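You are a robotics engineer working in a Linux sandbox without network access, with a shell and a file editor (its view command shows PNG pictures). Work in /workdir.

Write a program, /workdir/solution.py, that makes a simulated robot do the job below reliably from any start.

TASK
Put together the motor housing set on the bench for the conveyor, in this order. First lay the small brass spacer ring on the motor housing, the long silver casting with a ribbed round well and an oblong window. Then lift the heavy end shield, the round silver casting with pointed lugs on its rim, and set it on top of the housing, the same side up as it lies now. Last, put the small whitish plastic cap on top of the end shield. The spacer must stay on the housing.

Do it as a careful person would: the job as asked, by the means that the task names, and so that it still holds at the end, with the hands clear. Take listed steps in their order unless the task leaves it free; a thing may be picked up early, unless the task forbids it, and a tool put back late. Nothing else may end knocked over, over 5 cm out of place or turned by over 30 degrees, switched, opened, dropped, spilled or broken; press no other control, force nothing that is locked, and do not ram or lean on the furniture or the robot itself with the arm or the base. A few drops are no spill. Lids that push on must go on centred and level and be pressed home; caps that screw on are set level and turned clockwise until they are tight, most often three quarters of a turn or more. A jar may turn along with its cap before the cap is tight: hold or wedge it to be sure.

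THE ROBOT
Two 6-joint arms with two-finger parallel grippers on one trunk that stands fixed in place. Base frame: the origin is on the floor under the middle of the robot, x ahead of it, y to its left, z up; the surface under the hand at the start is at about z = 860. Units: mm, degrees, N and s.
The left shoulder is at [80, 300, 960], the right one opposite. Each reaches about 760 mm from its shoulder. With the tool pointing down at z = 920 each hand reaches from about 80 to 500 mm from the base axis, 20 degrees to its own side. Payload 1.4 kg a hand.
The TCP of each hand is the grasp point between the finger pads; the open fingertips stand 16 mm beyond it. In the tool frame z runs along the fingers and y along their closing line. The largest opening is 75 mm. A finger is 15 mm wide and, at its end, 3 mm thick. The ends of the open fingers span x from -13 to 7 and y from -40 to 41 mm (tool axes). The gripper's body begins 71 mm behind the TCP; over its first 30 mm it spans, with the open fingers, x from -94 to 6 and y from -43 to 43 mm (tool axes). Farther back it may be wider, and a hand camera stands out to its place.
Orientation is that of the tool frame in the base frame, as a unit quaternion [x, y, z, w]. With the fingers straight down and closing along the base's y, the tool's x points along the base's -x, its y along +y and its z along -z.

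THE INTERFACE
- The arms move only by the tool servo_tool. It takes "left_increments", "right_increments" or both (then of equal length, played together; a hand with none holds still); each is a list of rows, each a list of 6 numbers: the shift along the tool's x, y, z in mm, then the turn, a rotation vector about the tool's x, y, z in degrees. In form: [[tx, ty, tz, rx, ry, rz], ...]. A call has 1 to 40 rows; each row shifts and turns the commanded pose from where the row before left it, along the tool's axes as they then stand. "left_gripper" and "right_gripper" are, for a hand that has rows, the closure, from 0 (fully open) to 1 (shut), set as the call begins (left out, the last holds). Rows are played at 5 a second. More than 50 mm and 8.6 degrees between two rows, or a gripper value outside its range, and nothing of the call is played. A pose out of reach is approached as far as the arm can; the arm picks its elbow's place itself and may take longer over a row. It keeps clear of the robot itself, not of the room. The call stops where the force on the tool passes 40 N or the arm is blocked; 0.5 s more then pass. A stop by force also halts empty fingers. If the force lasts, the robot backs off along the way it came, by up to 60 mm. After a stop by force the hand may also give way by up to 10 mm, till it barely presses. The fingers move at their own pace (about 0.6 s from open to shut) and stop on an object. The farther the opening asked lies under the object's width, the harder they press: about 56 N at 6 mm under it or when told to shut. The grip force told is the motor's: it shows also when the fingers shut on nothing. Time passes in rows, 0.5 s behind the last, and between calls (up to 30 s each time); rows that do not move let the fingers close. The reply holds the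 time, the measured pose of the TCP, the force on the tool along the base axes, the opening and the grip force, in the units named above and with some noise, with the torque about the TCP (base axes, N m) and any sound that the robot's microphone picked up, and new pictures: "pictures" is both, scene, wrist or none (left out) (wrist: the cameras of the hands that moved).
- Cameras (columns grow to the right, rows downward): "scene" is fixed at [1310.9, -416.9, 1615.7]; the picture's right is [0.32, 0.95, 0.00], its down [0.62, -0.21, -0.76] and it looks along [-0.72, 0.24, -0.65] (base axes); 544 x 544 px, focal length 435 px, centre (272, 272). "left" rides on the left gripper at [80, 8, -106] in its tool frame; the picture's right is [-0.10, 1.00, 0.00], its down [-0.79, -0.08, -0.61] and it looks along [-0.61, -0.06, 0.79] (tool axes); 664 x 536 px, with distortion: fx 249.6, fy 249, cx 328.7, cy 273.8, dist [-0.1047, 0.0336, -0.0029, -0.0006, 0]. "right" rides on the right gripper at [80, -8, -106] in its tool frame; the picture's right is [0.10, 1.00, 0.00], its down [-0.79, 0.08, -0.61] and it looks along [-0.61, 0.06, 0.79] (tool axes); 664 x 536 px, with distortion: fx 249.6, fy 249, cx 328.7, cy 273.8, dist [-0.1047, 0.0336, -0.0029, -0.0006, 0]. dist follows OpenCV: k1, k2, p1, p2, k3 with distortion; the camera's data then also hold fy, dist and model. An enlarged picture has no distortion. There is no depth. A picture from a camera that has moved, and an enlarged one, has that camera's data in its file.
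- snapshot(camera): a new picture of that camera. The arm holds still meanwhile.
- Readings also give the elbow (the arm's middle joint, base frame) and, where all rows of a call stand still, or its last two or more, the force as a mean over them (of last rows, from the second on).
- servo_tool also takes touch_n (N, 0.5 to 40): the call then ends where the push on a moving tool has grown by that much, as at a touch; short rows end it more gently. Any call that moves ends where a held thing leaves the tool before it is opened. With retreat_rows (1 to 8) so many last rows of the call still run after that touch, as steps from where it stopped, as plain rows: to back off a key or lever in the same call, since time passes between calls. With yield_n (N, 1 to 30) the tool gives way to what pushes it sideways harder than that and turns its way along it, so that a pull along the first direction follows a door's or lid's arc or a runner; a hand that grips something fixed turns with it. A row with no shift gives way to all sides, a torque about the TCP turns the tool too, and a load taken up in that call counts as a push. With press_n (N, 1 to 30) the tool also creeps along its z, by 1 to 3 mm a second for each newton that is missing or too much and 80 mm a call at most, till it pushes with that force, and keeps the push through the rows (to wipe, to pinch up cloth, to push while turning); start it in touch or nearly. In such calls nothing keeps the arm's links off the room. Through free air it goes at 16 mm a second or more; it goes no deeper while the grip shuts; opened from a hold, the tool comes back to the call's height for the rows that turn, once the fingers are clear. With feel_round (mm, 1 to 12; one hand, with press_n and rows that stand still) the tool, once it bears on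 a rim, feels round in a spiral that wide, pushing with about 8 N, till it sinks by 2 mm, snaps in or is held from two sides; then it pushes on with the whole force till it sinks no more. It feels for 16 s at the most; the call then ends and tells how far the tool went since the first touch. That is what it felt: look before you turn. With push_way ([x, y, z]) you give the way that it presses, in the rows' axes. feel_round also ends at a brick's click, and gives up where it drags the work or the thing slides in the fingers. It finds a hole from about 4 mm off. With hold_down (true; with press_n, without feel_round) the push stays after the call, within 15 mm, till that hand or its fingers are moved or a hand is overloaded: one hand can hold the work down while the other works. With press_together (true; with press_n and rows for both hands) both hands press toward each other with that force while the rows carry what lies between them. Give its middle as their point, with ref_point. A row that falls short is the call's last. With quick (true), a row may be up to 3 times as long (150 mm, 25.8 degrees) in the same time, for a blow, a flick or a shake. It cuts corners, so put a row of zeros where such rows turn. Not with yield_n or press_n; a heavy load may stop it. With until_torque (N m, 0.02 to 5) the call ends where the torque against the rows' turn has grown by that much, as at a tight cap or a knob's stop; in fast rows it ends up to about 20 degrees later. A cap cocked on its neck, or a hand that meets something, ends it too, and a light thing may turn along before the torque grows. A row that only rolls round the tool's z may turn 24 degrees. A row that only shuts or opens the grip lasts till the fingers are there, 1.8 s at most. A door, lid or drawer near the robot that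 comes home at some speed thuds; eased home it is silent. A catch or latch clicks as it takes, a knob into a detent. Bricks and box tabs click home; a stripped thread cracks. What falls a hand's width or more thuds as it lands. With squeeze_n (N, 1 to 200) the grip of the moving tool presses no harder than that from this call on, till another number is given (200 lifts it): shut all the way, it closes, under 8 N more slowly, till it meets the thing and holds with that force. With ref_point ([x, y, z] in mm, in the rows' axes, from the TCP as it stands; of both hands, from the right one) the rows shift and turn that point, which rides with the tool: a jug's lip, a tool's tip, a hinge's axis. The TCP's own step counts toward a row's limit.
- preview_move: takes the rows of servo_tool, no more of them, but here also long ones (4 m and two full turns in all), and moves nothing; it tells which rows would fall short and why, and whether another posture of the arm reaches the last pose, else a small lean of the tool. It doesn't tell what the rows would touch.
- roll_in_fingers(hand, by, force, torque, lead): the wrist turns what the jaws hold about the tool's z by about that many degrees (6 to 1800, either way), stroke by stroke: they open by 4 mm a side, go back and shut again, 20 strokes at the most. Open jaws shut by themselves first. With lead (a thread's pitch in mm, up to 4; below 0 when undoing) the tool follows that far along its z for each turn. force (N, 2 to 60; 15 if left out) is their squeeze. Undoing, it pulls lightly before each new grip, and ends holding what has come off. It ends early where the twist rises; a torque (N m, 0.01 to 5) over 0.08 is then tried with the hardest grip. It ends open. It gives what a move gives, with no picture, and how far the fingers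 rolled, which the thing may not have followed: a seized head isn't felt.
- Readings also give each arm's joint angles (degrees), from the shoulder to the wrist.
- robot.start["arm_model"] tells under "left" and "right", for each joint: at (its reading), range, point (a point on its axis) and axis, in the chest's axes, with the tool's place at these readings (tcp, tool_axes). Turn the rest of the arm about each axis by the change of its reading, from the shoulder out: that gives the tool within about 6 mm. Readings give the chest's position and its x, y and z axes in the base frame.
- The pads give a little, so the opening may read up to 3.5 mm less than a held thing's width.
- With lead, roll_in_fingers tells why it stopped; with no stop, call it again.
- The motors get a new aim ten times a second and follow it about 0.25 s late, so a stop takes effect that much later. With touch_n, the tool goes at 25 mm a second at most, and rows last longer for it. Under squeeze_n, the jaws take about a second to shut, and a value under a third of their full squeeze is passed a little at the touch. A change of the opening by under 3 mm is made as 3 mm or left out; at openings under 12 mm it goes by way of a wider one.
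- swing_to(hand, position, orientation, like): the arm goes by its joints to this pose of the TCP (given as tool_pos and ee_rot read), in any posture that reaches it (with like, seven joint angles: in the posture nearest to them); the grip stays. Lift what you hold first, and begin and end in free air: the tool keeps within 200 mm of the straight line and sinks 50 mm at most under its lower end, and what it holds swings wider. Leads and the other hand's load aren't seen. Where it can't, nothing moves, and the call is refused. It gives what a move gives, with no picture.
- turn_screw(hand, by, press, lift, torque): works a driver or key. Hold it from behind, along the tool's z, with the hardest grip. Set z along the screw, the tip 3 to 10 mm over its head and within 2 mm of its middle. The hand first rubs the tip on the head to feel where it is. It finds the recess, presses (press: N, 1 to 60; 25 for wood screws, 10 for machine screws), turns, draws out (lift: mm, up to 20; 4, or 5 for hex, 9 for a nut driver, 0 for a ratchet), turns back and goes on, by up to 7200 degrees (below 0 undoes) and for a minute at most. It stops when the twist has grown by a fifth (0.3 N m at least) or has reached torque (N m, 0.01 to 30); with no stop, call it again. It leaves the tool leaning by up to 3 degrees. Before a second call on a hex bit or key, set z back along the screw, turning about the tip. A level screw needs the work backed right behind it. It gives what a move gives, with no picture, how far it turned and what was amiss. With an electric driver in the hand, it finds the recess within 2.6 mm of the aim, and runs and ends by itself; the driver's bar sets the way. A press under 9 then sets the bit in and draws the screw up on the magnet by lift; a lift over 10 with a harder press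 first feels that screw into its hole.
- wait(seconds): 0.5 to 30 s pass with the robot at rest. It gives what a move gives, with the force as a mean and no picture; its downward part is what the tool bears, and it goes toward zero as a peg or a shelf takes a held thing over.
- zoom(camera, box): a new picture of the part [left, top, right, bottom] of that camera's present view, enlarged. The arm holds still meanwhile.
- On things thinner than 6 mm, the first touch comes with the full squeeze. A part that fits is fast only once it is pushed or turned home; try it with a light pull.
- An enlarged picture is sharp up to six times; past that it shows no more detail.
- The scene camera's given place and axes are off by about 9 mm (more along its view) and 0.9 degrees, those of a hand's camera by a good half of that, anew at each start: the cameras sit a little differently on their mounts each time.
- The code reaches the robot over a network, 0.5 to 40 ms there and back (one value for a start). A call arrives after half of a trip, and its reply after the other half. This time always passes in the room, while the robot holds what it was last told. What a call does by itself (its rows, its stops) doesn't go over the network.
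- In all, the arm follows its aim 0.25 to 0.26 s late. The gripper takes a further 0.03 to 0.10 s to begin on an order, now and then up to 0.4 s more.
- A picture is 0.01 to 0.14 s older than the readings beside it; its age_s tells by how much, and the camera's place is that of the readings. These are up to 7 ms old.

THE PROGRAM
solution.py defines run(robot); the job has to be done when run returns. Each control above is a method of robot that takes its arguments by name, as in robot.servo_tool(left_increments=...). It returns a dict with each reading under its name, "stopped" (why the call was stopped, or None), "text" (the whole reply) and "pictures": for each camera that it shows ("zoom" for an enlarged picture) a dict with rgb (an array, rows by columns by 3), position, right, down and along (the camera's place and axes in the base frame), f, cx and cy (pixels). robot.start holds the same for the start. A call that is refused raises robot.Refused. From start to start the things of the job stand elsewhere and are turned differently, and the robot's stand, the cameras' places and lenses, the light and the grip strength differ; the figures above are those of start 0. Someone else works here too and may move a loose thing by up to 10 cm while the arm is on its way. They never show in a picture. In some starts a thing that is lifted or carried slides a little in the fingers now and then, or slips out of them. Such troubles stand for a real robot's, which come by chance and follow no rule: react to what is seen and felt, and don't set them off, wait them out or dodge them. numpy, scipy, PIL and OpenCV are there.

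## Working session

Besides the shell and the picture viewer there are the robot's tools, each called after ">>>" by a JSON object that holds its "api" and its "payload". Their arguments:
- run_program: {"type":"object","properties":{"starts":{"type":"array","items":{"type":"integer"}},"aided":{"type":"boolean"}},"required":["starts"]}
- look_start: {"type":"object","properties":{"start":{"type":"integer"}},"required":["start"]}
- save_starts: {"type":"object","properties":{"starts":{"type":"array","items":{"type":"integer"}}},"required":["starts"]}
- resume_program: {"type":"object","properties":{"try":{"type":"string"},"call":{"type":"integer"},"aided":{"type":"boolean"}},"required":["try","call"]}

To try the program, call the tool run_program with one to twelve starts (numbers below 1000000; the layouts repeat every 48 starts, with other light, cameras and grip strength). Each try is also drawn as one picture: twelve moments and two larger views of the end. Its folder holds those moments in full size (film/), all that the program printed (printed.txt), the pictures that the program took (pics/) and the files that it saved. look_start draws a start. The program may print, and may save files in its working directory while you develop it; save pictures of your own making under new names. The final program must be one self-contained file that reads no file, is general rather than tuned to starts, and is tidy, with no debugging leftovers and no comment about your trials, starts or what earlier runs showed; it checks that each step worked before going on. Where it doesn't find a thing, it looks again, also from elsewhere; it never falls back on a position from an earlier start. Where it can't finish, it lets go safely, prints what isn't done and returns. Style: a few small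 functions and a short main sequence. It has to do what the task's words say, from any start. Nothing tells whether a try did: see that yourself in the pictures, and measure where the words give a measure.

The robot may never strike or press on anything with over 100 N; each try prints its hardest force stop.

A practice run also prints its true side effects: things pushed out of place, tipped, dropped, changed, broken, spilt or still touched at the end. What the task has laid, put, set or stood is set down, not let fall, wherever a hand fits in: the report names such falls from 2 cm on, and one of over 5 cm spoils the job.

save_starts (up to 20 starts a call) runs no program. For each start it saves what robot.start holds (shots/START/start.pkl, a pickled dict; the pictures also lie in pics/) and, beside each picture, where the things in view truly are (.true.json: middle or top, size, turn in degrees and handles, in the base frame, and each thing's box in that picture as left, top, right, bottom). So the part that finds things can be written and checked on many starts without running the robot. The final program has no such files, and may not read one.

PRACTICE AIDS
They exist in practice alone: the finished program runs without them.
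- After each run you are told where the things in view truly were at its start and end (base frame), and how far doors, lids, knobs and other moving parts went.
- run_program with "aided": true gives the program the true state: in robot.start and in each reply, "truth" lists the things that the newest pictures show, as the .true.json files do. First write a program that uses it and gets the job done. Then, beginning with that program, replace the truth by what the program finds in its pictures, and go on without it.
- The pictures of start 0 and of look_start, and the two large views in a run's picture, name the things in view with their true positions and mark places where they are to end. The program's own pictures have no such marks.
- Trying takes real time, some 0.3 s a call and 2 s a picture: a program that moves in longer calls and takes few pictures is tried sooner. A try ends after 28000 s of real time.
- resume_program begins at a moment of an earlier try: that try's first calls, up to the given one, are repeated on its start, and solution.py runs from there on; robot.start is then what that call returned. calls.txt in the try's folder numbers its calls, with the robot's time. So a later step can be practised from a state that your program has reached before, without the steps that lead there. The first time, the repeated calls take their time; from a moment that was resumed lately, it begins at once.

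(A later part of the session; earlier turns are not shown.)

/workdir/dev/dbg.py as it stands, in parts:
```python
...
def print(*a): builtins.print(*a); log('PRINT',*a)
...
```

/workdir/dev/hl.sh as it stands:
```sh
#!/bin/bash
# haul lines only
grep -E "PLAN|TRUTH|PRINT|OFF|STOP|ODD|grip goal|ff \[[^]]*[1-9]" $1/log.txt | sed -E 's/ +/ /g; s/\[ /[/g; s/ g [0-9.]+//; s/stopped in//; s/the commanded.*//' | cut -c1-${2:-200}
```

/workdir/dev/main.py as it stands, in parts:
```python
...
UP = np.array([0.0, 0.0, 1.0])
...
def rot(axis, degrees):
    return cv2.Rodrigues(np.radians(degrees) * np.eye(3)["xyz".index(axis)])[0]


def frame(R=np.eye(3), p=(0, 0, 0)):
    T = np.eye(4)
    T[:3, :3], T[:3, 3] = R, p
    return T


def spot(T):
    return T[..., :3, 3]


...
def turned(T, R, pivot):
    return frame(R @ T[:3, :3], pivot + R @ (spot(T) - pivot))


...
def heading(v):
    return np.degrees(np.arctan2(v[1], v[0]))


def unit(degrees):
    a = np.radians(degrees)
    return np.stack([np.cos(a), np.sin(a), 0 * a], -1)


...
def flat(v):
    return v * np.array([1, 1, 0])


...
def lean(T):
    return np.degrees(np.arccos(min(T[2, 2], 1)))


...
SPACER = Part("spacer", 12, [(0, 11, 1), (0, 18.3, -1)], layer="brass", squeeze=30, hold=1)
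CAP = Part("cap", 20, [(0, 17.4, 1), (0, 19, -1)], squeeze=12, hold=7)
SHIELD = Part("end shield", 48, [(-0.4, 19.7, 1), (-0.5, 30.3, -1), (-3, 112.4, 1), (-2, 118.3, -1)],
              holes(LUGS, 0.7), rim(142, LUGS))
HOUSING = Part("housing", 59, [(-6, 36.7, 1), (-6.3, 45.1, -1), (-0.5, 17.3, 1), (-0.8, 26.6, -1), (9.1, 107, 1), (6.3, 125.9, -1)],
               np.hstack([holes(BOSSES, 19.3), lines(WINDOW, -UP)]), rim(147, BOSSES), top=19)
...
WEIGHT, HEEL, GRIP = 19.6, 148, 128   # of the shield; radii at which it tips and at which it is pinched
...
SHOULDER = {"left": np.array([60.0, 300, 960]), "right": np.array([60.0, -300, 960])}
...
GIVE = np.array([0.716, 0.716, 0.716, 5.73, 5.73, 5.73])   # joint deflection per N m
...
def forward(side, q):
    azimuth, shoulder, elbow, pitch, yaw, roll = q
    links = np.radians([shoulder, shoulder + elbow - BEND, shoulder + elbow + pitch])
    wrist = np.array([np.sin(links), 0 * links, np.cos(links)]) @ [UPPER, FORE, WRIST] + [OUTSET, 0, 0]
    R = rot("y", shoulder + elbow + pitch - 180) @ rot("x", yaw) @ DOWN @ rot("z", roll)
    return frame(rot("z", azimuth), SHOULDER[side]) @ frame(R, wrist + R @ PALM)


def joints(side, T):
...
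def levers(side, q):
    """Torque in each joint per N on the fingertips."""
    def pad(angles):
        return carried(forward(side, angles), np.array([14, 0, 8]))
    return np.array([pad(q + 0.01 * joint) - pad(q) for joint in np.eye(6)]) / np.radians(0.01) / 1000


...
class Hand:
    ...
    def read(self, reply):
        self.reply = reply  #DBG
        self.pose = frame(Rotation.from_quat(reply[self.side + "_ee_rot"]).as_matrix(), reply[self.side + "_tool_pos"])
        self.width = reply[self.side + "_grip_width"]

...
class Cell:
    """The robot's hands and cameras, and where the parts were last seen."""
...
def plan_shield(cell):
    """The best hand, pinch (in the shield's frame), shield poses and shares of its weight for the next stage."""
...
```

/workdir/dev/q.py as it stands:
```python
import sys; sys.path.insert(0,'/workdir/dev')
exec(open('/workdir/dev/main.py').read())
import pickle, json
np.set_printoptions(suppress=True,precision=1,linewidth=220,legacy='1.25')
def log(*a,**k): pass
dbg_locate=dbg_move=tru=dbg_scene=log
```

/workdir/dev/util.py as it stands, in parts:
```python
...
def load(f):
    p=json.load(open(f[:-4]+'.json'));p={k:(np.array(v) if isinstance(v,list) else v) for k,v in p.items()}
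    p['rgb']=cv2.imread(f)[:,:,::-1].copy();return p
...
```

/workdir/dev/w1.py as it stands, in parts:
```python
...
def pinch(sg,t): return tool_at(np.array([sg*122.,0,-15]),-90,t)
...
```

```bash
cd /workdir; cut -c1-300 runs/030_start47/log.txt | grep -v "^  t="; sed -n 28,56p runs/026_start47/calls.txt | cut -c1-100
```

```text
{} (22, 22, 12) 6
50 1.9 [607.1 378.1 876.8] lag 58.06 rot 8.86 dq [ 0.1  4.   1.7  3.2 -0.4  0.1] [-3.0, -0.8, 9.7] 
60 1.8 [607.  378.1 876.4] lag 67.53 rot 10.24 dq [ 0.1  4.1  2.8  3.4 -0.4  0.1] [-1.2, 0.2, 12.0] 
70 1.7 [607.  377.9 875.7] lag 76.75 rot 12.09 dq [ 0.2  4.6  2.9  4.6 -0.4  0.1] [-1.3, -0.3, 13.6] 
80 1.8 [606.7 378.1 875.3] lag 86.03 rot 13.83 dq [ 0.1  5.1  3.2  5.5 -0.4  0.1] [1.3, -1.3, 14.2] 
90 1.7 [606.1 378.2 874.8] lag 94.96 rot 15.36 dq [ 0.1  5.5  3.7  6.1 -0.4  0.1] [-0.9, -0.2, 13.4] 
100 1.8 [605.4 378.2 874.2] lag 103.66 rot 17.2 dq [ 0.1  6.2  3.6  7.4 -0.2  0. ] [1.6, -0.8, 17.2] 
110 1.7 [604.9 377.9 873.9] lag 112.6 rot 18.84 dq [ 0.1  6.7  4.   8.2 -0.4  0.1] [0.4, 1.0, 17.8] 
120 1.7 [604.5 378.4 873.4] lag 121.44 rot 20.58 dq [ 0.1  7.2  4.2  9.2 -0.4  0.1] [-2.7, -1.7, 17.0] 
130 1.8 [604.  378.5 872.6] lag 129.85 rot 22.32 dq [ 0.   7.7  4.4 10.3 -0.4  0.1] [-1.6, -1.5, 19.8] 
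140 2.2 [612.4 378.4 880.7] lag 150.67 rot 26.35 dq [ 0.1  8.5  5.1 12.7 -0.2  0.1] [1.7, -0.2, 2.5] stopped in row 6 (left hand): the arm was blocked (hand on s
{} (1000000000.0, 1000000000.0, 5) 6
50 2.0 [598.3 377.1 878.3] lag 39.07 rot 8.0 dq [ 0.   2.5 -0.2  5.7 -0.1  0. ] [-0.2, -0.2, 1.8] 
60 1.7 [595.8 376.8 877.7] lag 44.09 rot 9.42 dq [ 0.   2.6 -0.3  7.1 -0.1  0. ] [3.3, 0.1, 2.3] 
70 1.8 [591.6 376.3 877.6] lag 48.22 rot 10.23 dq [ 0.   2.6  0.2  7.5 -0.2  0.1] [6.2, 0.1, 3.4] 
80 1.7 [587.2 375.8 877.5] lag 52.09 rot 11.27 dq [-0.   2.8  0.1  8.3 -0.   0.1] [4.1, 0.0, 3.2] 
90 1.8 [581.4 374.6 877.3] lag 54.64 rot 11.6 dq [ 0.   2.7  0.8  8.1 -0.2  0.1] [4.7, 0.5, 3.2] 
100 1.7 [576.8 373.8 877.1] lag 58.03 rot 12.77 dq [ 0.   3.   0.4  9.3 -0.1 -0. ] [5.2, 0.9, 4.1] 
110 1.8 [568.7 372.4 877.2] lag 58.64 rot 12.65 dq [ 0.1  3.   1.   8.6 -0.1  0.1] [4.0, 1.3, 4.1] 
120 1.7 [564.7 371.8 877. ] lag 62.29 rot 13.7 dq [ 0.1  3.1  1.1  9.5 -0.1  0.1] [6.9, 0.8, 4.8] 
130 1.7 [558.7 371.4 876.7] lag 64.17 rot 14.42 dq [ 0.1  3.3  0.9 10.2 -0.2  0.1] [4.5, 0.5, 4.5] 
140 1.8 [553.8 371.4 876.9] lag 67.19 rot 15.36 dq [-0.   3.5  0.9 11.  -0.1  0.1] [7.3, 0.4, 5.1] 
150 1.7 [547.8 370.7 876.8] lag 68.92 rot 15.96 dq [-0.1  3.5  1.  11.4 -0.1  0.1] [8.7, 1.2, 5.3] 
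160 1.8 [538.8 369.6 876.7] lag 67.89 rot 16.08 dq [-0.1  3.9  0.7 11.5  0.   0. ] [6.9, 0.1, 4.6] 
170 1.7 [531.8 367.5 876.3] lag 68.15 rot 16.35 dq [ 0.   3.9  0.9 11.6 -0.   0.2] [5.3, 0.5, 5.4] 
180 1.8 [523.5 367.  876.2] lag 67.5 rot 16.48 dq [-0.1  4.   0.8 11.7 -0.   0.1] [4.9, 0.4, 5.8] 
190 1.7 [507.6 364.6 876. ] lag 59.66 rot 14.55 dq [-0.   3.9  1.2  9.5 -0.1  0.1] [2.0, -1.0, 6.9] 
200 1.8 [495.2 362.8 875.8] lag 54.79 rot 13.67 dq [-0.1  3.9  1.1  8.7 -0.1  0.1] [5.1, -0.6, 6.2] 
210 1.7 [483.1 361.6 875.7] lag 50.11 rot 12.68 dq [-0.1  3.7  1.2  7.8 -0.   0.2] [4.8, 0.7, 7.1] 
220 1.7 [460.4 358.6 875.3] lag 35.74 rot 9.17 dq [-0.1  3.5  0.8  4.9 -0.1  0.1] [3.4, 0.1, 5.9] 
230 1.8 [446.5 356.3 875.4] lag 29.07 rot 7.95 dq [-0.1  3.6  0.1  4.3 -0.1  0.1] [6.2, 0.9, 5.4] 
{'yield_n': 30} (1000000000.0, 1000000000.0, 5) 6
50 1.9 [604.7 376.5 878. ] lag 45.19 rot 8.96 dq [-0.1  2.   0.9  6.   0.3  0.2] [-1.4, 0.0, 2.2] 
60 1.8 [600.3 375.7 877.9] lag 49.24 rot 9.77 dq [-0.1  2.1  1.3  6.4  0.2  0.1] [-0.8, 0.5, 1.4] 
70 1.7 [595.2 375.1 877.5] lag 52.47 rot 10.57 dq [-0.1  2.2  1.3  7.   0.1  0.2] [0.2, 0.3, 2.6] 
80 1.8 [593.4 375.1 877.3] lag 58.32 rot 12.1 dq [-0.1  2.2  1.5  8.4  0.1  0.2] [4.4, 1.4, 2.6] 
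90 1.7 [589.3 374.5 877.3] lag 62.4 rot 13.01 dq [-0.1  2.2  1.8  9.   0.   0.2] [6.8, 2.1, 3.9] 
100 1.8 [584.7 374.1 877.3] lag 66.0 rot 13.95 dq [-0.1  2.4  1.9  9.7  0.   0.2] [6.3, 0.5, 3.4] 
110 1.7 [579.8 373.5 877. ] lag 69.06 rot 14.76 dq [-0.1  2.5  2.  10.3  0.   0. ] [4.8, 0.1, 3.6] 
120 1.7 [573.6 373.1 876.9] lag 71.07 rot 15.25 dq [-0.2  2.5  2.3 10.4  0.2  0. ] [8.7, 1.4, 5.3] 
130 1.8 [567.1 371.5 876.8] lag 72.53 rot 15.72 dq [-0.1  2.7  2.4 10.6  0.   0.1] [7.6, 0.4, 4.8] 
140 1.7 [563.6 371.3 876.7] lag 76.61 rot 16.89 dq [-0.1  2.7  2.5 11.7 -0.1  0.2] [7.3, 2.1, 5.0] 
150 1.8 [557.1 370.4 876.7] lag 77.96 rot 17.38 dq [-0.1  2.8  2.6 11.9 -0.   0.2] [8.8, 2.1, 5.9] 
160 1.7 [549.1 369.2 876.6] lag 77.78 rot 17.62 dq [-0.1  3.1  2.5 12.1 -0.   0.1] [8.2, 1.9, 5.2] 
170 1.8 [541.4 368.3 876.4] lag 77.72 rot 17.75 dq [-0.1  3.1  2.7 12.  -0.1  0.1] [5.2, 0.6, 5.4] 
180 1.7 [531.  366.6 876.3] lag 75.03 rot 17.54 dq [-0.1  3.4  2.4 11.8  0.   0.1] [6.7, 1.3, 5.5] 
190 1.8 [520.8 365.1 876.3] lag 72.42 rot 17.11 dq [-0.1  3.4  2.5 11.2 -0.   0.1] [6.6, 1.6, 7.0] 
200 1.7 [506.9 363.5 876.1] lag 66.2 rot 15.87 dq [-0.1  3.5  2.4  9.9 -0.   0. ] [3.5, 0.2, 6.4] 
210 1.7 [497.2 361.9 875.7] lag 63.51 rot 15.58 dq [-0.1  3.5  2.3  9.8 -0.1  0.2] [6.1, 1.6, 6.5] 
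220 1.8 [477.5 359.  875.5] lag 51.49 rot 12.87 dq [-0.   3.4  2.1  7.4 -0.2  0.2] [5.2, 2.2, 8.3] 
230 1.7 [465.2 357.5 875.2] lag 46.09 rot 11.88 dq [-0.1  3.3  1.8  6.8 -0.1  0.3] [6.9, 2.4, 6.1] 
{} (10, 1000000000.0, 1000000000.0) 6
50 1.7 [610.2 379.9 876.1] lag 62.06 rot 5.25 dq [-0.3  6.6  0.5 -1.9  0.4 -0.4] [-8.4, -1.5, 14.5] 
60 1.7 [610.3 379.8 875.5] lag 70.94 rot 6.1 dq [-0.3  7.4  0.8 -2.1  0.4 -0.4] [-7.5, -1.4, 18.3] 
70 1.8 [610.2 380.  875. ] lag 79.91 rot 7.1 dq [-0.3  8.4  0.7 -2.   0.4 -0.3] [-9.9, -1.1, 19.4] 
80 1.7 [610.4 379.5 874.3] lag 88.7 rot 7.63 dq [-0.2  8.9  1.6 -2.9  0.3 -0.4] [-13.0, -1.0, 20.6] 
90 1.8 [610.6 379.7 873.7] lag 97.63 rot 8.41 dq [-0.2  9.6  2.1 -3.3  0.3 -0.4] [-13.4, -2.4, 24.0] 
100 1.7 [610.4 380.1 872.3] lag 105.71 rot 9.05 dq [-0.2 10.2  2.5 -3.7  0.2 -0.3] [-15.2, -2.3, 25.7] 
110 1.8 [610.1 379.3 868.1] lag 110.98 rot 9.7 dq [-0.1 10.8  2.5 -3.6 -0.  -0.4] [-11.5, -1.1, 28.2] 
120 1.2 [609.2 378.9 878.6] lag 130.42 rot 11.07 dq [-0.  12.9  2.8 -4.6 -0.1 -0.4] [-0.9, 0.2, 3.4] stopped in row 4 (left hand): the arm was blocked (hand on s
{} (1000000000.0, 7, 1000000000.0) 6
50 1.9 [607.  376.6 876.5] lag 60.95 rot 8.97 dq [0.  4.2 1.9 2.9 0.2 0.5] [1.3, 1.0, 11.1] 
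60 1.8 [606.6 376.7 876. ] lag 70.98 rot 10.88 dq [0.1 4.6 2.2 4.  0.  0.5] [-0.4, 0.3, 11.8] 
70 1.7 [606.  376.8 875.7] lag 81.12 rot 12.92 dq [0.  5.2 2.3 5.4 0.1 0.2] [-2.9, 0.1, 11.8] 
80 1.8 [605.7 377.  875.4] lag 91.45 rot 14.61 dq [0.  5.5 3.1 6.  0.  0.3] [1.2, 0.5, 13.7] 
90 1.7 [604.9 377.4 874.6] lag 101.11 rot 16.14 dq [-0.   5.7  3.9  6.5  0.1  0.2] [0.4, -0.7, 14.3] 
100 1.8 [604.4 377.3 873.8] lag 110.92 rot 18.19 dq [-0.   6.2  4.   8.   0.1  0.2] [1.9, 0.6, 15.7] 
110 1.7 [603.4 376.5 873.1] lag 120.44 rot 20.6 dq [ 0.1  7.   3.3 10.3  0.   0.3] [0.8, 1.0, 16.9] 
120 2.3 [610.3 377.4 881.1] lag 141.78 rot 24.82 dq [ 0.   7.9  3.7 13.2  0.1  0.2] [-0.1, -0.1, 0.4] stopped in row 6 (left hand): the arm was blocked (hand on s
{} (22, 22, 12) 2
50 1.1 [610.3 380.2 876.6] lag 63.98 rot 9.99 dq [-0.1  4.8  1.1  4.1 -0.1 -0.2] [-1.2, -0.4, 8.9] 
60 1.0 [610.2 379.8 876.3] lag 73.5 rot 11.73 dq [-0.   5.2  1.4  5.1 -0.1 -0.1] [3.3, 0.9, 11.0] 
70 0.9 [609.9 380.1 876.2] lag 83.09 rot 13.47 dq [-0.1  5.8  1.8  6.  -0.1 -0.2] [1.1, 0.1, 10.7] 
80 0.9 [609.8 379.5 875.5] lag 92.15 rot 14.96 dq [ 0.   6.   2.5  6.4 -0.2 -0.1] [-1.2, 0.5, 11.9] 
90 1.0 [609.3 379.3 874.9] lag 101.03 rot 16.59 dq [ 0.   6.5  2.9  7.3 -0.2 -0.1] [-0.7, 0.0, 13.7] 
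100 0.9 [608.  380.1 874.4] lag 109.53 rot 18.19 dq [-0.1  7.1  3.   8.1 -0.1 -0.2] [-1.9, -0.8, 14.2] 
110 1.0 [607.8 380.2 873.9] lag 118.53 rot 19.82 dq [-0.1  7.4  3.5  8.8 -0.2 -0.1] [-1.1, -1.6, 15.3] 
120 0.9 [607.7 380.5 873.2] lag 127.38 rot 21.57 dq [-0.1  7.9  3.9  9.8 -0.1 -0.1] [-1.2, -0.7, 16.6] 
130 1.0 [606.6 380.2 872.1] lag 135.14 rot 22.95 dq [-0.1  8.2  4.4 10.3 -0.2 -0.1] [1.3, 1.5, 17.7] 
140 1.4 [616.7 380.9 881.4] lag 158.04 rot 27.34 dq [-0.   8.9  5.4 13.  -0.1 -0.1] [0.2, 0.3, 0.7] stopped in row 2 (left hand): the arm was blocked (hand on s
28 50.5 s servo_tool
29 52.1 s servo_tool
30 53.6 s servo_tool
31 55.2 s servo_tool
32 56.7 s servo_tool
33 58.2 s servo_tool
34 59.8 s servo_tool
35 61.3 s servo_tool
36 62.9 s servo_tool
37 64.9 s servo_tool
38 67.3 s servo_tool
39 68.0 s servo_tool
40 70.2 s servo_tool
41 74.3 s servo_tool
42 75.9 s servo_tool
43 77.4 s servo_tool
44 79.0 s servo_tool
45 80.5 s servo_tool
46 82.1 s servo_tool
47 83.6 s servo_tool
48 85.2 s servo_tool
49 86.7 s servo_tool
50 88.2 s servo_tool
51 89.8 s servo_tool
52 91.3 s servo_tool
53 92.9 s servo_tool
54 94.4 s servo_tool
55 96.0 s servo_tool
56 97.5 s servo_tool
```

```bash
cd /workdir; dev/hl.sh runs/029_start47 | cut -c1-170 | head -60; cat > dev/p1.py <<'E'
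exec(open('/workdir/dev/q.py').read())
class R:
    def __init__(s,n): s.start=pickle.load(open(f'/workdir/shots/{n}/start.pkl','rb'))
def setup(n):
    cell=Cell(R(n))
    t={a['name'].split()[-1]:a for a in json.load(open(f'/workdir/shots/{n}/pics/000_scene.true.json'))['things']}
    h=t['housing']; cell.known[HOUSING]=frame(rot('z',h['yaw']),flat(np.array(h['centre']))+43*unit(h['yaw'])+UP*919)
    s=t['shield']; cell.known[SHIELD]=frame(rot('z',s['yaw']),flat(np.array(s['centre']))+rot('z',s['yaw'])@[3,-3,0]+UP*908)
    for k,p in (('spacer',SPACER),('cap',CAP)): cell.known[p]=frame(p=flat(np.array(t[k]['centre']))+UP*(860+p.height))
    return cell
def lagof(hand,T,push):
    q=joints(hand.side,T); lead=GIVE*(levers(hand.side,q)@push)
    return norm(spot(forward(hand.side,q+lead))-spot(T)), abs(lead).max()
if __name__=='__main__':
  for n in range(48):
    cell=setup(n); out=[]
    for k in range(4):
        try: hand,pinch,path,shares=plan_shield(cell)
        except Trouble as e: out.append('FAIL'); break
        L=np.max([lagof(hand,T@pinch,UP*s) for T,s in zip(path,shares)],0)
        r=max(norm(flat(spot(T@pinch)-SHOULDER[hand.side])) for T in path)
        out.append(f"{hand.side[0]} n{len(path)} r{r:.0f} tilt{np.degrees(np.arccos(-pinch[2,2])):.0f} lag{L[0]:.0f}/{L[1]:.0f}")
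        S=path[-1]
        if lean(S)>9:
            way=heading(-S[:3,2]); up=rot('z',way)@rot('y',-lean(S))[:,0]; heel=spot(S)-48*S[:3,2]-HEEL*up
            S=turned(S,rot('z',way)@rot('y',23-19.5)@rot('z',-way),heel)
        cell.known[SHIELD]=S
        if lean(S)<9 and norm(flat(spot(S)-spot(cell.known[HOUSING])))<10: break
    print(n,' | '.join(out))
E
time python3 dev/p1.py
```

```text
OFF shield [49.1 -408.6 -11. ] 0.64
 TRUTH [('spacer', [389.0, 252.0, 866.0], -175.0, 0), ('cap', [614.0, 263.0, 870.0], -71.0, 0), ('shield', [514.0, -460.0, 884.0], 14.0, 0), ('housing', [507.0, -53.0, 89
PLAN shield [(26, 'right', (56, -90, 32, 22, 22)), (27, 'right', (56, -90, 28, 22, 22)), (28, 'right', (56, -90, 36, 22, 22))]
 t=40.4 r grip goal [560.3 -338.3 906.1] err [0. 0. 0.] rot [0. 0. 0.] ff [0. 0. 0.] lag 10 dq [0. 1.2 -0. -1.4 1. 0.1] F [-6.4, 0.8, 1.5] w 54.9 
 t=42.6 r goal [560.3 -338.3 906.1] err [0.6 -1.9 2.6] rot [-0.3 -0.2 -0.3] ff [0. 0. 10.5] lag 58 dq [-0.2 -2.7 -2.3 -5.6 -0.5 -0.5] F [-8.6, 1.5, -8.7] w 54.9 
 t=43.7 r goal [558.5 -343.3 924.3] err [1.6 0.1 1.2] rot [-0.3 -0.4 -0.5] ff [0. 0. 10.5] lag 71 dq [-0.5 -4.7 -2.4 -4.7 0.4 -0.3] F [1.9, 1.2, -11.3] w 54.9 
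 t=44.9 r goal [556.5 -348.8 942.5] err [0.4 1.2 2.2] rot [-0.1 -0.2 -0.2] ff [-0.2 -0. 10.4] lag 70 dq [-0.5 -4.4 -2.4 -5.1 0.7 -0.3] F [-1.0, 1.1, -11.0] w 54.6 
 t=46.0 r goal [554.4 -355. 960.7] err [0.6 1.7 2.5] rot [0.1 -0.2 -0.3] ff [-0.2 -0.1 10.2] lag 68 dq [-0.6 -4.4 -2.3 -5.2 1.1 -0.3] F [3.8, 1.5, -10.3] w 54.6 
 t=47.2 r goal [552. -361.7 978.7] err [0.1 2. 1.1] rot [0.2 0.2 0.1] ff [-0.3 -0.3 10. ] lag 68 dq [-0.6 -4.6 -1.9 -5.7 1.4 0.2] F [3.5, 1.1, -10.0] w 54.6 
 t=48.3 r goal [549.4 -369. 996.5] err [-0.7 1.3 1.1] rot [0.2 -0.2 -0.2] ff [-0.3 -0.5 9.9] lag 68 dq [-0.6 -4. -3. -4.8 1.9 0.2] F [3.1, 0.8, -10.3] w 54.6 
 t=49.5 r goal [546.6 -376.8 1014.2] err [-1. 0.8 -0.3] rot [0.2 0.2 0.1] ff [-0.2 -0.6 9.9] lag 60 dq [-0.5 -3.2 -2.6 -5.3 2.2 0.6] F [-1.7, 1.2, -11.1] w 54.6 
 t=50.6 r goal [530.4 -372.9 1014.2] err [1. -1.3 -1.1] rot [0. 0.2 -0.6] ff [-0.1 -0.7 9.9] lag 60 dq [-0.5 -4.5 -1.3 -5.6 2.9 0.2] F [8.9, -1.3, -7.4] w 54.6 
 t=51.8 r goal [514. -369.7 1014.2] err [0.1 -2.8 -2.4] rot [-0.3 0.3 -0.8] ff [-0.2 -0.6 10. ] lag 56 dq [-0.4 -4.3 -1.7 -4.3 3.6 0.3] F [6.4, -0.4, -8.0] w 54.6 
 t=52.9 r goal [497.5 -367. 1014.2] err [-1.3 -3.2 -2.2] rot [-0.3 0.3 -0.7] ff [-0.2 -0.3 10.2] lag 54 dq [-0.1 -4. -1.9 -3.9 3.9 0.6] F [7.0, -1.5, -8.7] w 54.6 
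 t=54.1 r goal [481. -364.9 1014.2] err [-0.8 -4.2 -1.5] rot [-0.2 0.6 -1. ] ff [-0.1 0. 10.3] lag 51 dq [0.1 -4.3 -1.2 -4.1 4.6 0.5] F [4.7, -0.8, -8.5] w 54.6 
 t=55.2 r goal [464.4 -363.4 1014.2] err [-1.8 -2.4 -0.4] rot [0.1 0.5 -0.8] ff [-0. 0.5 10.4] lag 48 dq [0.2 -3.9 -1.4 -3.6 4.9 0.6] F [5.2, -1.2, -8.2] w 54.6 
 t=56.4 r goal [464.4 -346.9 1014.2] err [0. -8.5 -6.4] rot [-1.2 0.5 -1.1] ff [0.2 0.7 10.5] lag 58 dq [1. -4.3 -2. -3.8 5.4 1.9] F [3.7, -3.4, -10.0] w 54.6 
 t=57.5 r goal [464.4 -330.5 1014.2] err [-0.8 -0.3 -3.2] rot [-0.4 0.6 -0.7] ff [0.2 1.5 11. ] lag 58 dq [0.4 -4. -2. -4.4 6.2 1.4] F [1.9, -2.2, -10.2] w 54.6 
 t=58.6 r goal [464.4 -314. 1014.2] err [-1.3 0.4 -2.9] rot [-0.3 0.6 -0.4] ff [0.2 1.6 11.2] lag 60 dq [0.4 -4.1 -2.1 -5.2 5.7 1.6] F [4.6, -3.8, -9.1] w 54.6 
 t=59.8 r goal [464.5 -297.5 1014.2] err [0.3 -0.2 -2.1] rot [-0.1 0.2 -0.8] ff [0.4 1.5 11.5] lag 62 dq [0.5 -4.2 -2.2 -5.4 5.4 1.2] F [6.3, -3.2, -8.6] w 54.6 
 t=61.0 r goal [464.5 -281. 1014.2] err [0.8 -2.6 -1.8] rot [-0.1 0.2 -0.5] ff [0.3 1.6 11.6] lag 65 dq [0.9 -4.5 -1.9 -6.1 4.9 1.8] F [4.9, -2.7, -10.6] w 54.6 
 t=62.1 r goal [464.5 -264.6 1014.2] err [0.1 -0.4 -1. ] rot [0.2 0.1 -0.6] ff [0.3 1.8 11.8] lag 66 dq [0.8 -4.2 -2.2 -6.2 5. 1.5] F [9.1, -2.8, -7.9] w 54.6 
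 t=63.2 r goal [464.5 -248.1 1014.2] err [0.8 1.7 0. ] rot [0.4 0.1 -0.2] ff [0.3 1.9 11.8] lag 66 dq [0.6 -4.5 -1.8 -6.9 4.6 1.6] F [7.4, -2.4, -8.5] w 54.6 
 t=64.4 r goal [464.5 -231.6 1014.2] err [1.4 1.4 0.4] rot [0.5 0.3 -0.4] ff [0.2 1.7 11.8] lag 67 dq [0.6 -4.8 -1.5 -7.3 4.3 1.4] F [5.1, -1.9, -9.1] w 54.6 
 t=65.5 r goal [464.5 -215.2 1014.2] err [0.7 -1.3 -0.8] rot [0.3 0.3 -0.2] ff [0. 1.5 11.8] lag 70 dq [1. -4.7 -1.8 -7.4 3.8 2. ] F [4.8, -1.8, -10.1] w 54.6 
 t=66.7 r goal [464.6 -198.7 1014.2] err [-1.2 1.6 -0.5] rot [0.3 0.3 -0.3] ff [-0. 1.7 11.9] lag 72 dq [0.5 -4.3 -2.4 -7.5 4.1 1.5] F [3.7, -1.9, -10.2] w 54.6 
 t=67.8 r goal [464.6 -182.2 1014.2] err [-1. 0.7 0. ] rot [0.6 0.4 -0.4] ff [0.1 1.5 11.9] lag 70 dq [0.7 -2.5 -3.2 -8.1 3.5 1.3] F [-6.0, -2.9, -13.0] w 54.6 
 TRUTH [('spacer', [389.0, 252.0, 866.0], -175.0, 0), ('shield', [459.0, -295.0, 944.0], 33.0, 23), ('housing', [507.0, -53.0, 899.0], 177.0, 0)]
 t=78.8 r grip goal [454.8 -177.3 993.7] err [0. 0. 0.] rot [0. 0. 0.] ff [0. 0. 0.] lag 3 dq [-0. 0.3 0.1 -0.6 -0.2 0.3] F [-1.8, -1.2, 0.3] w 74.9 
OFF shield [-15. -247.7 30.2] 17.03
 TRUTH [('spacer', [389.0, 252.0, 866.0], -175.0, 0), ('cap', [614.0, 263.0, 870.0], -71.0, 0), ('shield', [453.0, -294.0, 933.0], 35.0, 18), ('housing', [507.0, -53.0, 8
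PLAN shield [(18, 'right', (238, 90, 36, 20, 20)), (20, 'right', (238, 90, 32, 20, 20)), (20, 'right', (238, 90, 40, 20, 20))]
 t=102.1 r grip goal [471.2 -425.6 911.1] err [0. 0. 0.] rot [0. 0. 0.] ff [0. 0. 0.] lag 10 dq [-0.1 0.8 0.6 -0.6 -1. -0.4] F [-0.8, 0.6, 2.6] w 42.3 
 t=104.3 r goal [471.2 -425.6 911.1] err [1.9 0.1 2.5] rot [-0.2 -0.7 0.4] ff [0. 0. 9.7] lag 37 dq [0. -1.8 -1.7 -3.1 3.2 1.1] F [-6.1, 2.9, -8.4] w 42.3 
 t=105.4 r goal [471.2 -426. 926. ] err [3.3 -0.6 1.9] rot [-0.2 -1.2 0.7] ff [0. 0. 9.7] lag 55 dq [0.2 -3.7 -3. -2.1 2.2 1. ] F [-0.9, -0.4, -11.6] w 42.3 
 t=106.6 r goal [471.2 -425.9 941. ] err [2.1 -1.3 3.4] rot [-0.9 -0.9 0.3] ff [-0.3 0.1 9.5] lag 52 dq [-0. -3.2 -3. -2.3 2.6 0.9] F [1.4, -0.6, -10.0] w 42.3 
 t=107.7 r goal [471.2 -425.3 956.1] err [3.5 -1.1 2.2] rot [-0.8 -0.6 0.8] ff [-0.5 0.2 9.1] lag 51 dq [-0.1 -3.8 -2.1 -2.8 2. 1.2] F [5.8, -3.6, -8.1] w 42.3 
 t=108.9 r goal [471.1 -424.3 971.3] err [1.7 -1. -0.1] rot [-0.6 -0.2 0.5] ff [-0.9 0.3 8.9] lag 51 dq [0. -3.8 -2.5 -2.5 1.6 0.8] F [-0.6, 0.7, -12.7] w 42.3 
 t=110.0 r goal [471. -422.8 986.5] err [1.4 -0.6 -1.3] rot [-0.6 0.2 0.3] ff [-1.1 0.4 8.8] lag 53 dq [-0.1 -3.9 -2.5 -2.6 1.3 0.5] F [0.6, -0.3, -12.1] w 42.3 
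 t=111.2 r goal [469.7 -406.5 986.5] err [-1.5 -6.2 -0.6] rot [-0.6 0.5 -0.7] ff [-1.2 0.5 8.2] lag 44 dq [0.7 -3.6 -1.1 -3.5 1.5 0.5] F [5.8, -5.9, -7.9] w 42.3 
 t=112.3 r goal [468.5 -390.2 986.5] err [-0.7 -2.8 -1.2] rot [-0.5 0.7 -0.8] ff [-1. 1.1 7.4] lag 40 dq [0.4 -3.4 -1. -3.1 2.3 -0. ] F [2.4, -2.1, -7.8] w 42.3 
 t=113.5 r goal [467.2 -373.9 986.5] err [-0.9 -3.1 -1.2] rot [-0.4 0.8 -1. ] ff [-1. 1.4 6.5] lag 36 dq [0.5 -3.2 -0.6 -2.9 2.6 0. ] F [6.0, -4.0, -4.5] w 42.3 
 t=114.6 r goal [466. -357.7 986.5] err [-1. -3.6 -1.6] rot [-0.2 1. -0.9] ff [-0.9 1.7 5.5] lag 32 dq [0.8 -3. -0.2 -2.7 2.4 0.2] F [2.7, -3.4, -7.4] w 42.3 
 t=115.7 r goal [464.7 -341.4 986.5] err [-2.6 -7.2 -1.9] rot [-0.3 0.9 -1.4] ff [-0.8 2. 4.2] lag 30 dq [1.4 -2.3 -0.4 -2. 2.8 0.4] F [5.0, -7.2, -2.3] w 42.3 
 t=116.9 r goal [463.4 -325.1 986.5] err [-2.7 -4.4 -2. ] rot [-0.4 0.7 -1.3] ff [-0.5 2.8 2.7] lag 26 dq [1.1 -1.5 -0.6 -1.1 3.7 0.4] F [1.8, -6.3, -3.5] w 42.3 
 t=118.0 r goal [462.2 -308.8 986.5] err [-2.6 -1.8 -2.4] rot [-0.3 0.6 -0.7] ff [-0.3 3.2 0.8] lag 21 dq [1. -1. -0.3 -0.3 3.7 0.7] F [2.6, -1.8, -2.1] w 42.3 
 t=119.2 r goal [460.9 -292.5 986.5] err [-1.5 -3.3 -2.5] rot [-0.3 0.8 -0.8] ff [-0. 3.4 0.1] lag 22 dq [1.3 -1.2 0.3 -0.9 3.8 0.9] F [4.4, -4.8, 0.2] w 42.3 
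 t=120.3 r goal [459.7 -276.2 986.5] err [-1.1 -0.9 -2.4] rot [-0.4 0.8 -0.3] ff [0.2 3.7 0. ] lag 22 dq [1. -1.3 0.4 -1.3 4.1 1.1] F [4.8, -2.8, 0.1] w 42.3 
 t=121.5 r goal [458.4 -260. 986.5] err [-1.2 -1.6 -2.3] rot [-0.3 0.8 -0.3] ff [0.3 3.8 0. ] lag 23 dq [1.2 -1.2 0.4 -1.7 3.9 1.2] F [1.3, -3.7, -2.2] w 42.3 
 t=122.8 r goal [464.1 -244.8 986.5] err [-2.3 -0.4 -2.4] rot [-0.3 0.8 0.4] ff [0.4 4. 0. ] lag 24 dq [1.2 0.5 -0.8 -2.1 3.7 1.7] F [-9.5, -5.8, -4.0] w 42.3 
 t=124.0 r goal [469.7 -229.6 986.5] err [-4.5 -3.5 -2.4] rot [-0.2 1.5 0.2] ff [0.6 4. 0. ] lag 30 dq [1.7 0.5 -0.6 -3.6 3.2 1.8] F [-7.0, -6.9, -3.1] w 42.3 
 t=125.1 r goal [475.4 -214.4 986.5] err [-3.6 -1.9 -1.8] rot [-0.3 1.3 0.7] ff [1.1 4.3 0. ] lag 32 dq [1.6 0.5 -0.7 -4.3 3.4 2.1] F [-5.2, -8.1, 1.3] w 42.3 
 t=126.3 r goal [481. -199.2 986.5] err [-1.8 -1. -1.7] rot [-0.4 1.2 1. ] ff [1.4 4.5 0. ] lag 33 dq [1.5 0.2 -0.4 -4.9 3.4 2.4] F [0.3, -4.7, 1.0] w 42.3 
 t=127.4 r goal [486.7 -184. 986.5] err [-2.2 -4.3 -1.8] rot [-0.5 1.2 1. ] ff [1.6 4.6 0. ] lag 38 dq [2. 0.5 -0.8 -5.3 3.2 2.8] F [-8.1, -8.1, -2.4] w 42.0 
 t=128.6 r goal [486.7 -184. 986.5] err [-1.9 0.4 -1.1] rot [-0.2 0.7 1.1] ff [1.8 5.1 0. ] lag 35 dq [1.5 -0.7 -0.1 -5.2 3.8 2.4] F [1.9, -3.6, 1.2] w 42.0 
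 TRUTH [('spacer', [389.0, 252.0, 866.0], -175.0, 0), ('shield', [462.0, -56.0, 962.0], 38.0, 0), ('housing', [507.0, -53.0, 899.0], 177.0, 0)]
 t=135.4 r grip goal [484.9 -186.4 985.1] err [0. 0. 0.] rot [0. 0. 0.] ff [0. 0. 0.] lag 3 dq [0.1 -0.4 0.1 0. -0.1 0.2] F [2.0, 0.5, 1.2] w 74.9 
OFF shield [2.6 -9. 67. ] 0.55
 TRUTH [('spacer', [389.0, 252.0, 866.0], -175.0, 0), ('cap', [614.0, 263.0, 870.0], -71.0, 0), ('shield', [462.0, -56.0, 962.0], 38.0, 0), ('housing', [507.0, -53.0, 899
0 r n21 r553 tilt44 lag90/9 | r n19 r559 tilt40 lag58/5
1 FAIL
2 r n22 r568 tilt36 lag81/7 | r n19 r521 tilt36 lag48/4
3 r n16 r499 tilt28 lag65/6 | r n19 r527 tilt36 lag49/4
4 r n19 r481 tilt36 lag70/7 | r n19 r487 tilt32 lag43/4
5 r n17 r487 tilt36 lag62/6 | r n19 r511 tilt40 lag52/5
6 r n17 r554 tilt52 lag83/8 | r n19 r594 tilt52 lag68/6
7 r n16 r547 tilt44 lag87/8 | r n19 r569 tilt44 lag63/6
8 r n23 r556 tilt36 lag83/8 | r n19 r546 tilt40 lag58/5
9 r n14 r473 tilt36 lag65/6 | r n19 r501 tilt44 lag56/5
10 r n18 r576 tilt36 lag89/8 | r n19 r578 tilt52 lag73/8
11 r n24 r642 tilt52 lag117/11 | r n17 r623 tilt52 lag81/8 | l n2 r579 tilt44 lag0/0
12 r n20 r552 tilt36 lag81/8 | r n19 r511 tilt36 lag47/4
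13 r n21 r551 tilt32 lag79/7 | r n19 r540 tilt40 lag57/6
14 r n21 r608 tilt48 lag105/10 | r n18 r600 tilt52 lag74/8 | FAIL
15 r n19 r453 tilt28 lag62/6 | r n19 r443 tilt28 lag35/3
16 r n15 r485 tilt36 lag67/6 | r n19 r497 tilt44 lag55/5
17 r n27 r654 tilt52 lag117/11 | r n15 r620 tilt52 lag81/8 | l n4 r617 tilt52 lag0/0
18 r n20 r577 tilt36 lag85/8 | r n19 r572 tilt48 lag69/7
19 l n24 r629 tilt52 lag111/10 | l n25 r622 tilt52 lag62/6
20 r n22 r581 tilt40 lag95/9 | r n19 r569 tilt52 lag72/8
21 r n21 r599 tilt44 lag96/9 | r n19 r553 tilt40 lag58/5
22 r n15 r565 tilt48 lag94/9 | r n19 r583 tilt48 lag66/6
23 r n19 r600 tilt52 lag96/10 | l n19 r637 tilt52 lag76/7
24 r n21 r638 tilt52 lag107/11 | r n14 r574 tilt52 lag71/8 | l n5 r641 tilt52 lag0/0
25 r n20 r559 tilt36 lag77/6 | r n19 r493 tilt36 lag48/4
26 r n16 r557 tilt40 lag83/7 | r n19 r539 tilt36 lag51/4
27 r n18 r560 tilt36 lag86/8 | r n19 r556 tilt44 lag63/6
28 r n20 r539 tilt32 lag74/7 | r n19 r538 tilt36 lag52/4
29 r n19 r551 tilt36 lag79/7 | r n19 r572 tilt44 lag62/6
30 r n23 r478 tilt32 lag75/8 | r n25 r610 tilt52 lag64/8
31 r n18 r552 tilt36 lag76/7 | r n19 r515 tilt36 lag50/4
32 r n20 r460 tilt32 lag60/6 | r n19 r419 tilt32 lag38/4
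33 r n17 r597 tilt52 lag108/10 | r n19 r594 tilt48 lag72/6
34 r n16 r530 tilt28 lag69/6 | r n19 r526 tilt36 lag51/5
35 r n16 r557 tilt48 lag90/9 | r n19 r577 tilt44 lag63/6
36 r n15 r647 tilt52 lag118/11 | r n16 r621 tilt52 lag81/8 | l n3 r616 tilt52 lag0/0
37 r n15 r540 tilt44 lag79/7 | r n19 r572 tilt44 lag62/5
38 r n14 r559 tilt36 lag82/7 | r n19 r554 tilt44 lag63/6
39 r n15 r587 tilt52 lag100/9 | r n19 r618 tilt52 lag74/7
40 r n20 r570 tilt36 lag88/8 | r n19 r572 tilt48 lag69/7
41 r n18 r496 tilt36 lag71/7 | r n19 r497 tilt32 lag44/4
42 r n19 r650 tilt52 lag115/11 | r n16 r616 tilt52 lag80/8 | l n3 r631 tilt52 lag0/0
43 r n18 r507 tilt40 lag72/7 | r n19 r531 tilt36 lag50/4
44 r n21 r530 tilt36 lag78/7 | r n19 r527 tilt36 lag51/4
45 r n18 r505 tilt36 lag74/7 | r n19 r510 tilt32 lag45/4
46 r n20 r523 tilt32 lag73/6 | r n19 r522 tilt36 lag51/4
47 r n23 r502 tilt32 lag65/6 | r n19 r425 tilt32 lag39/4
real	0m8.986s
user	0m8.944s
sys	0m0.167s
```

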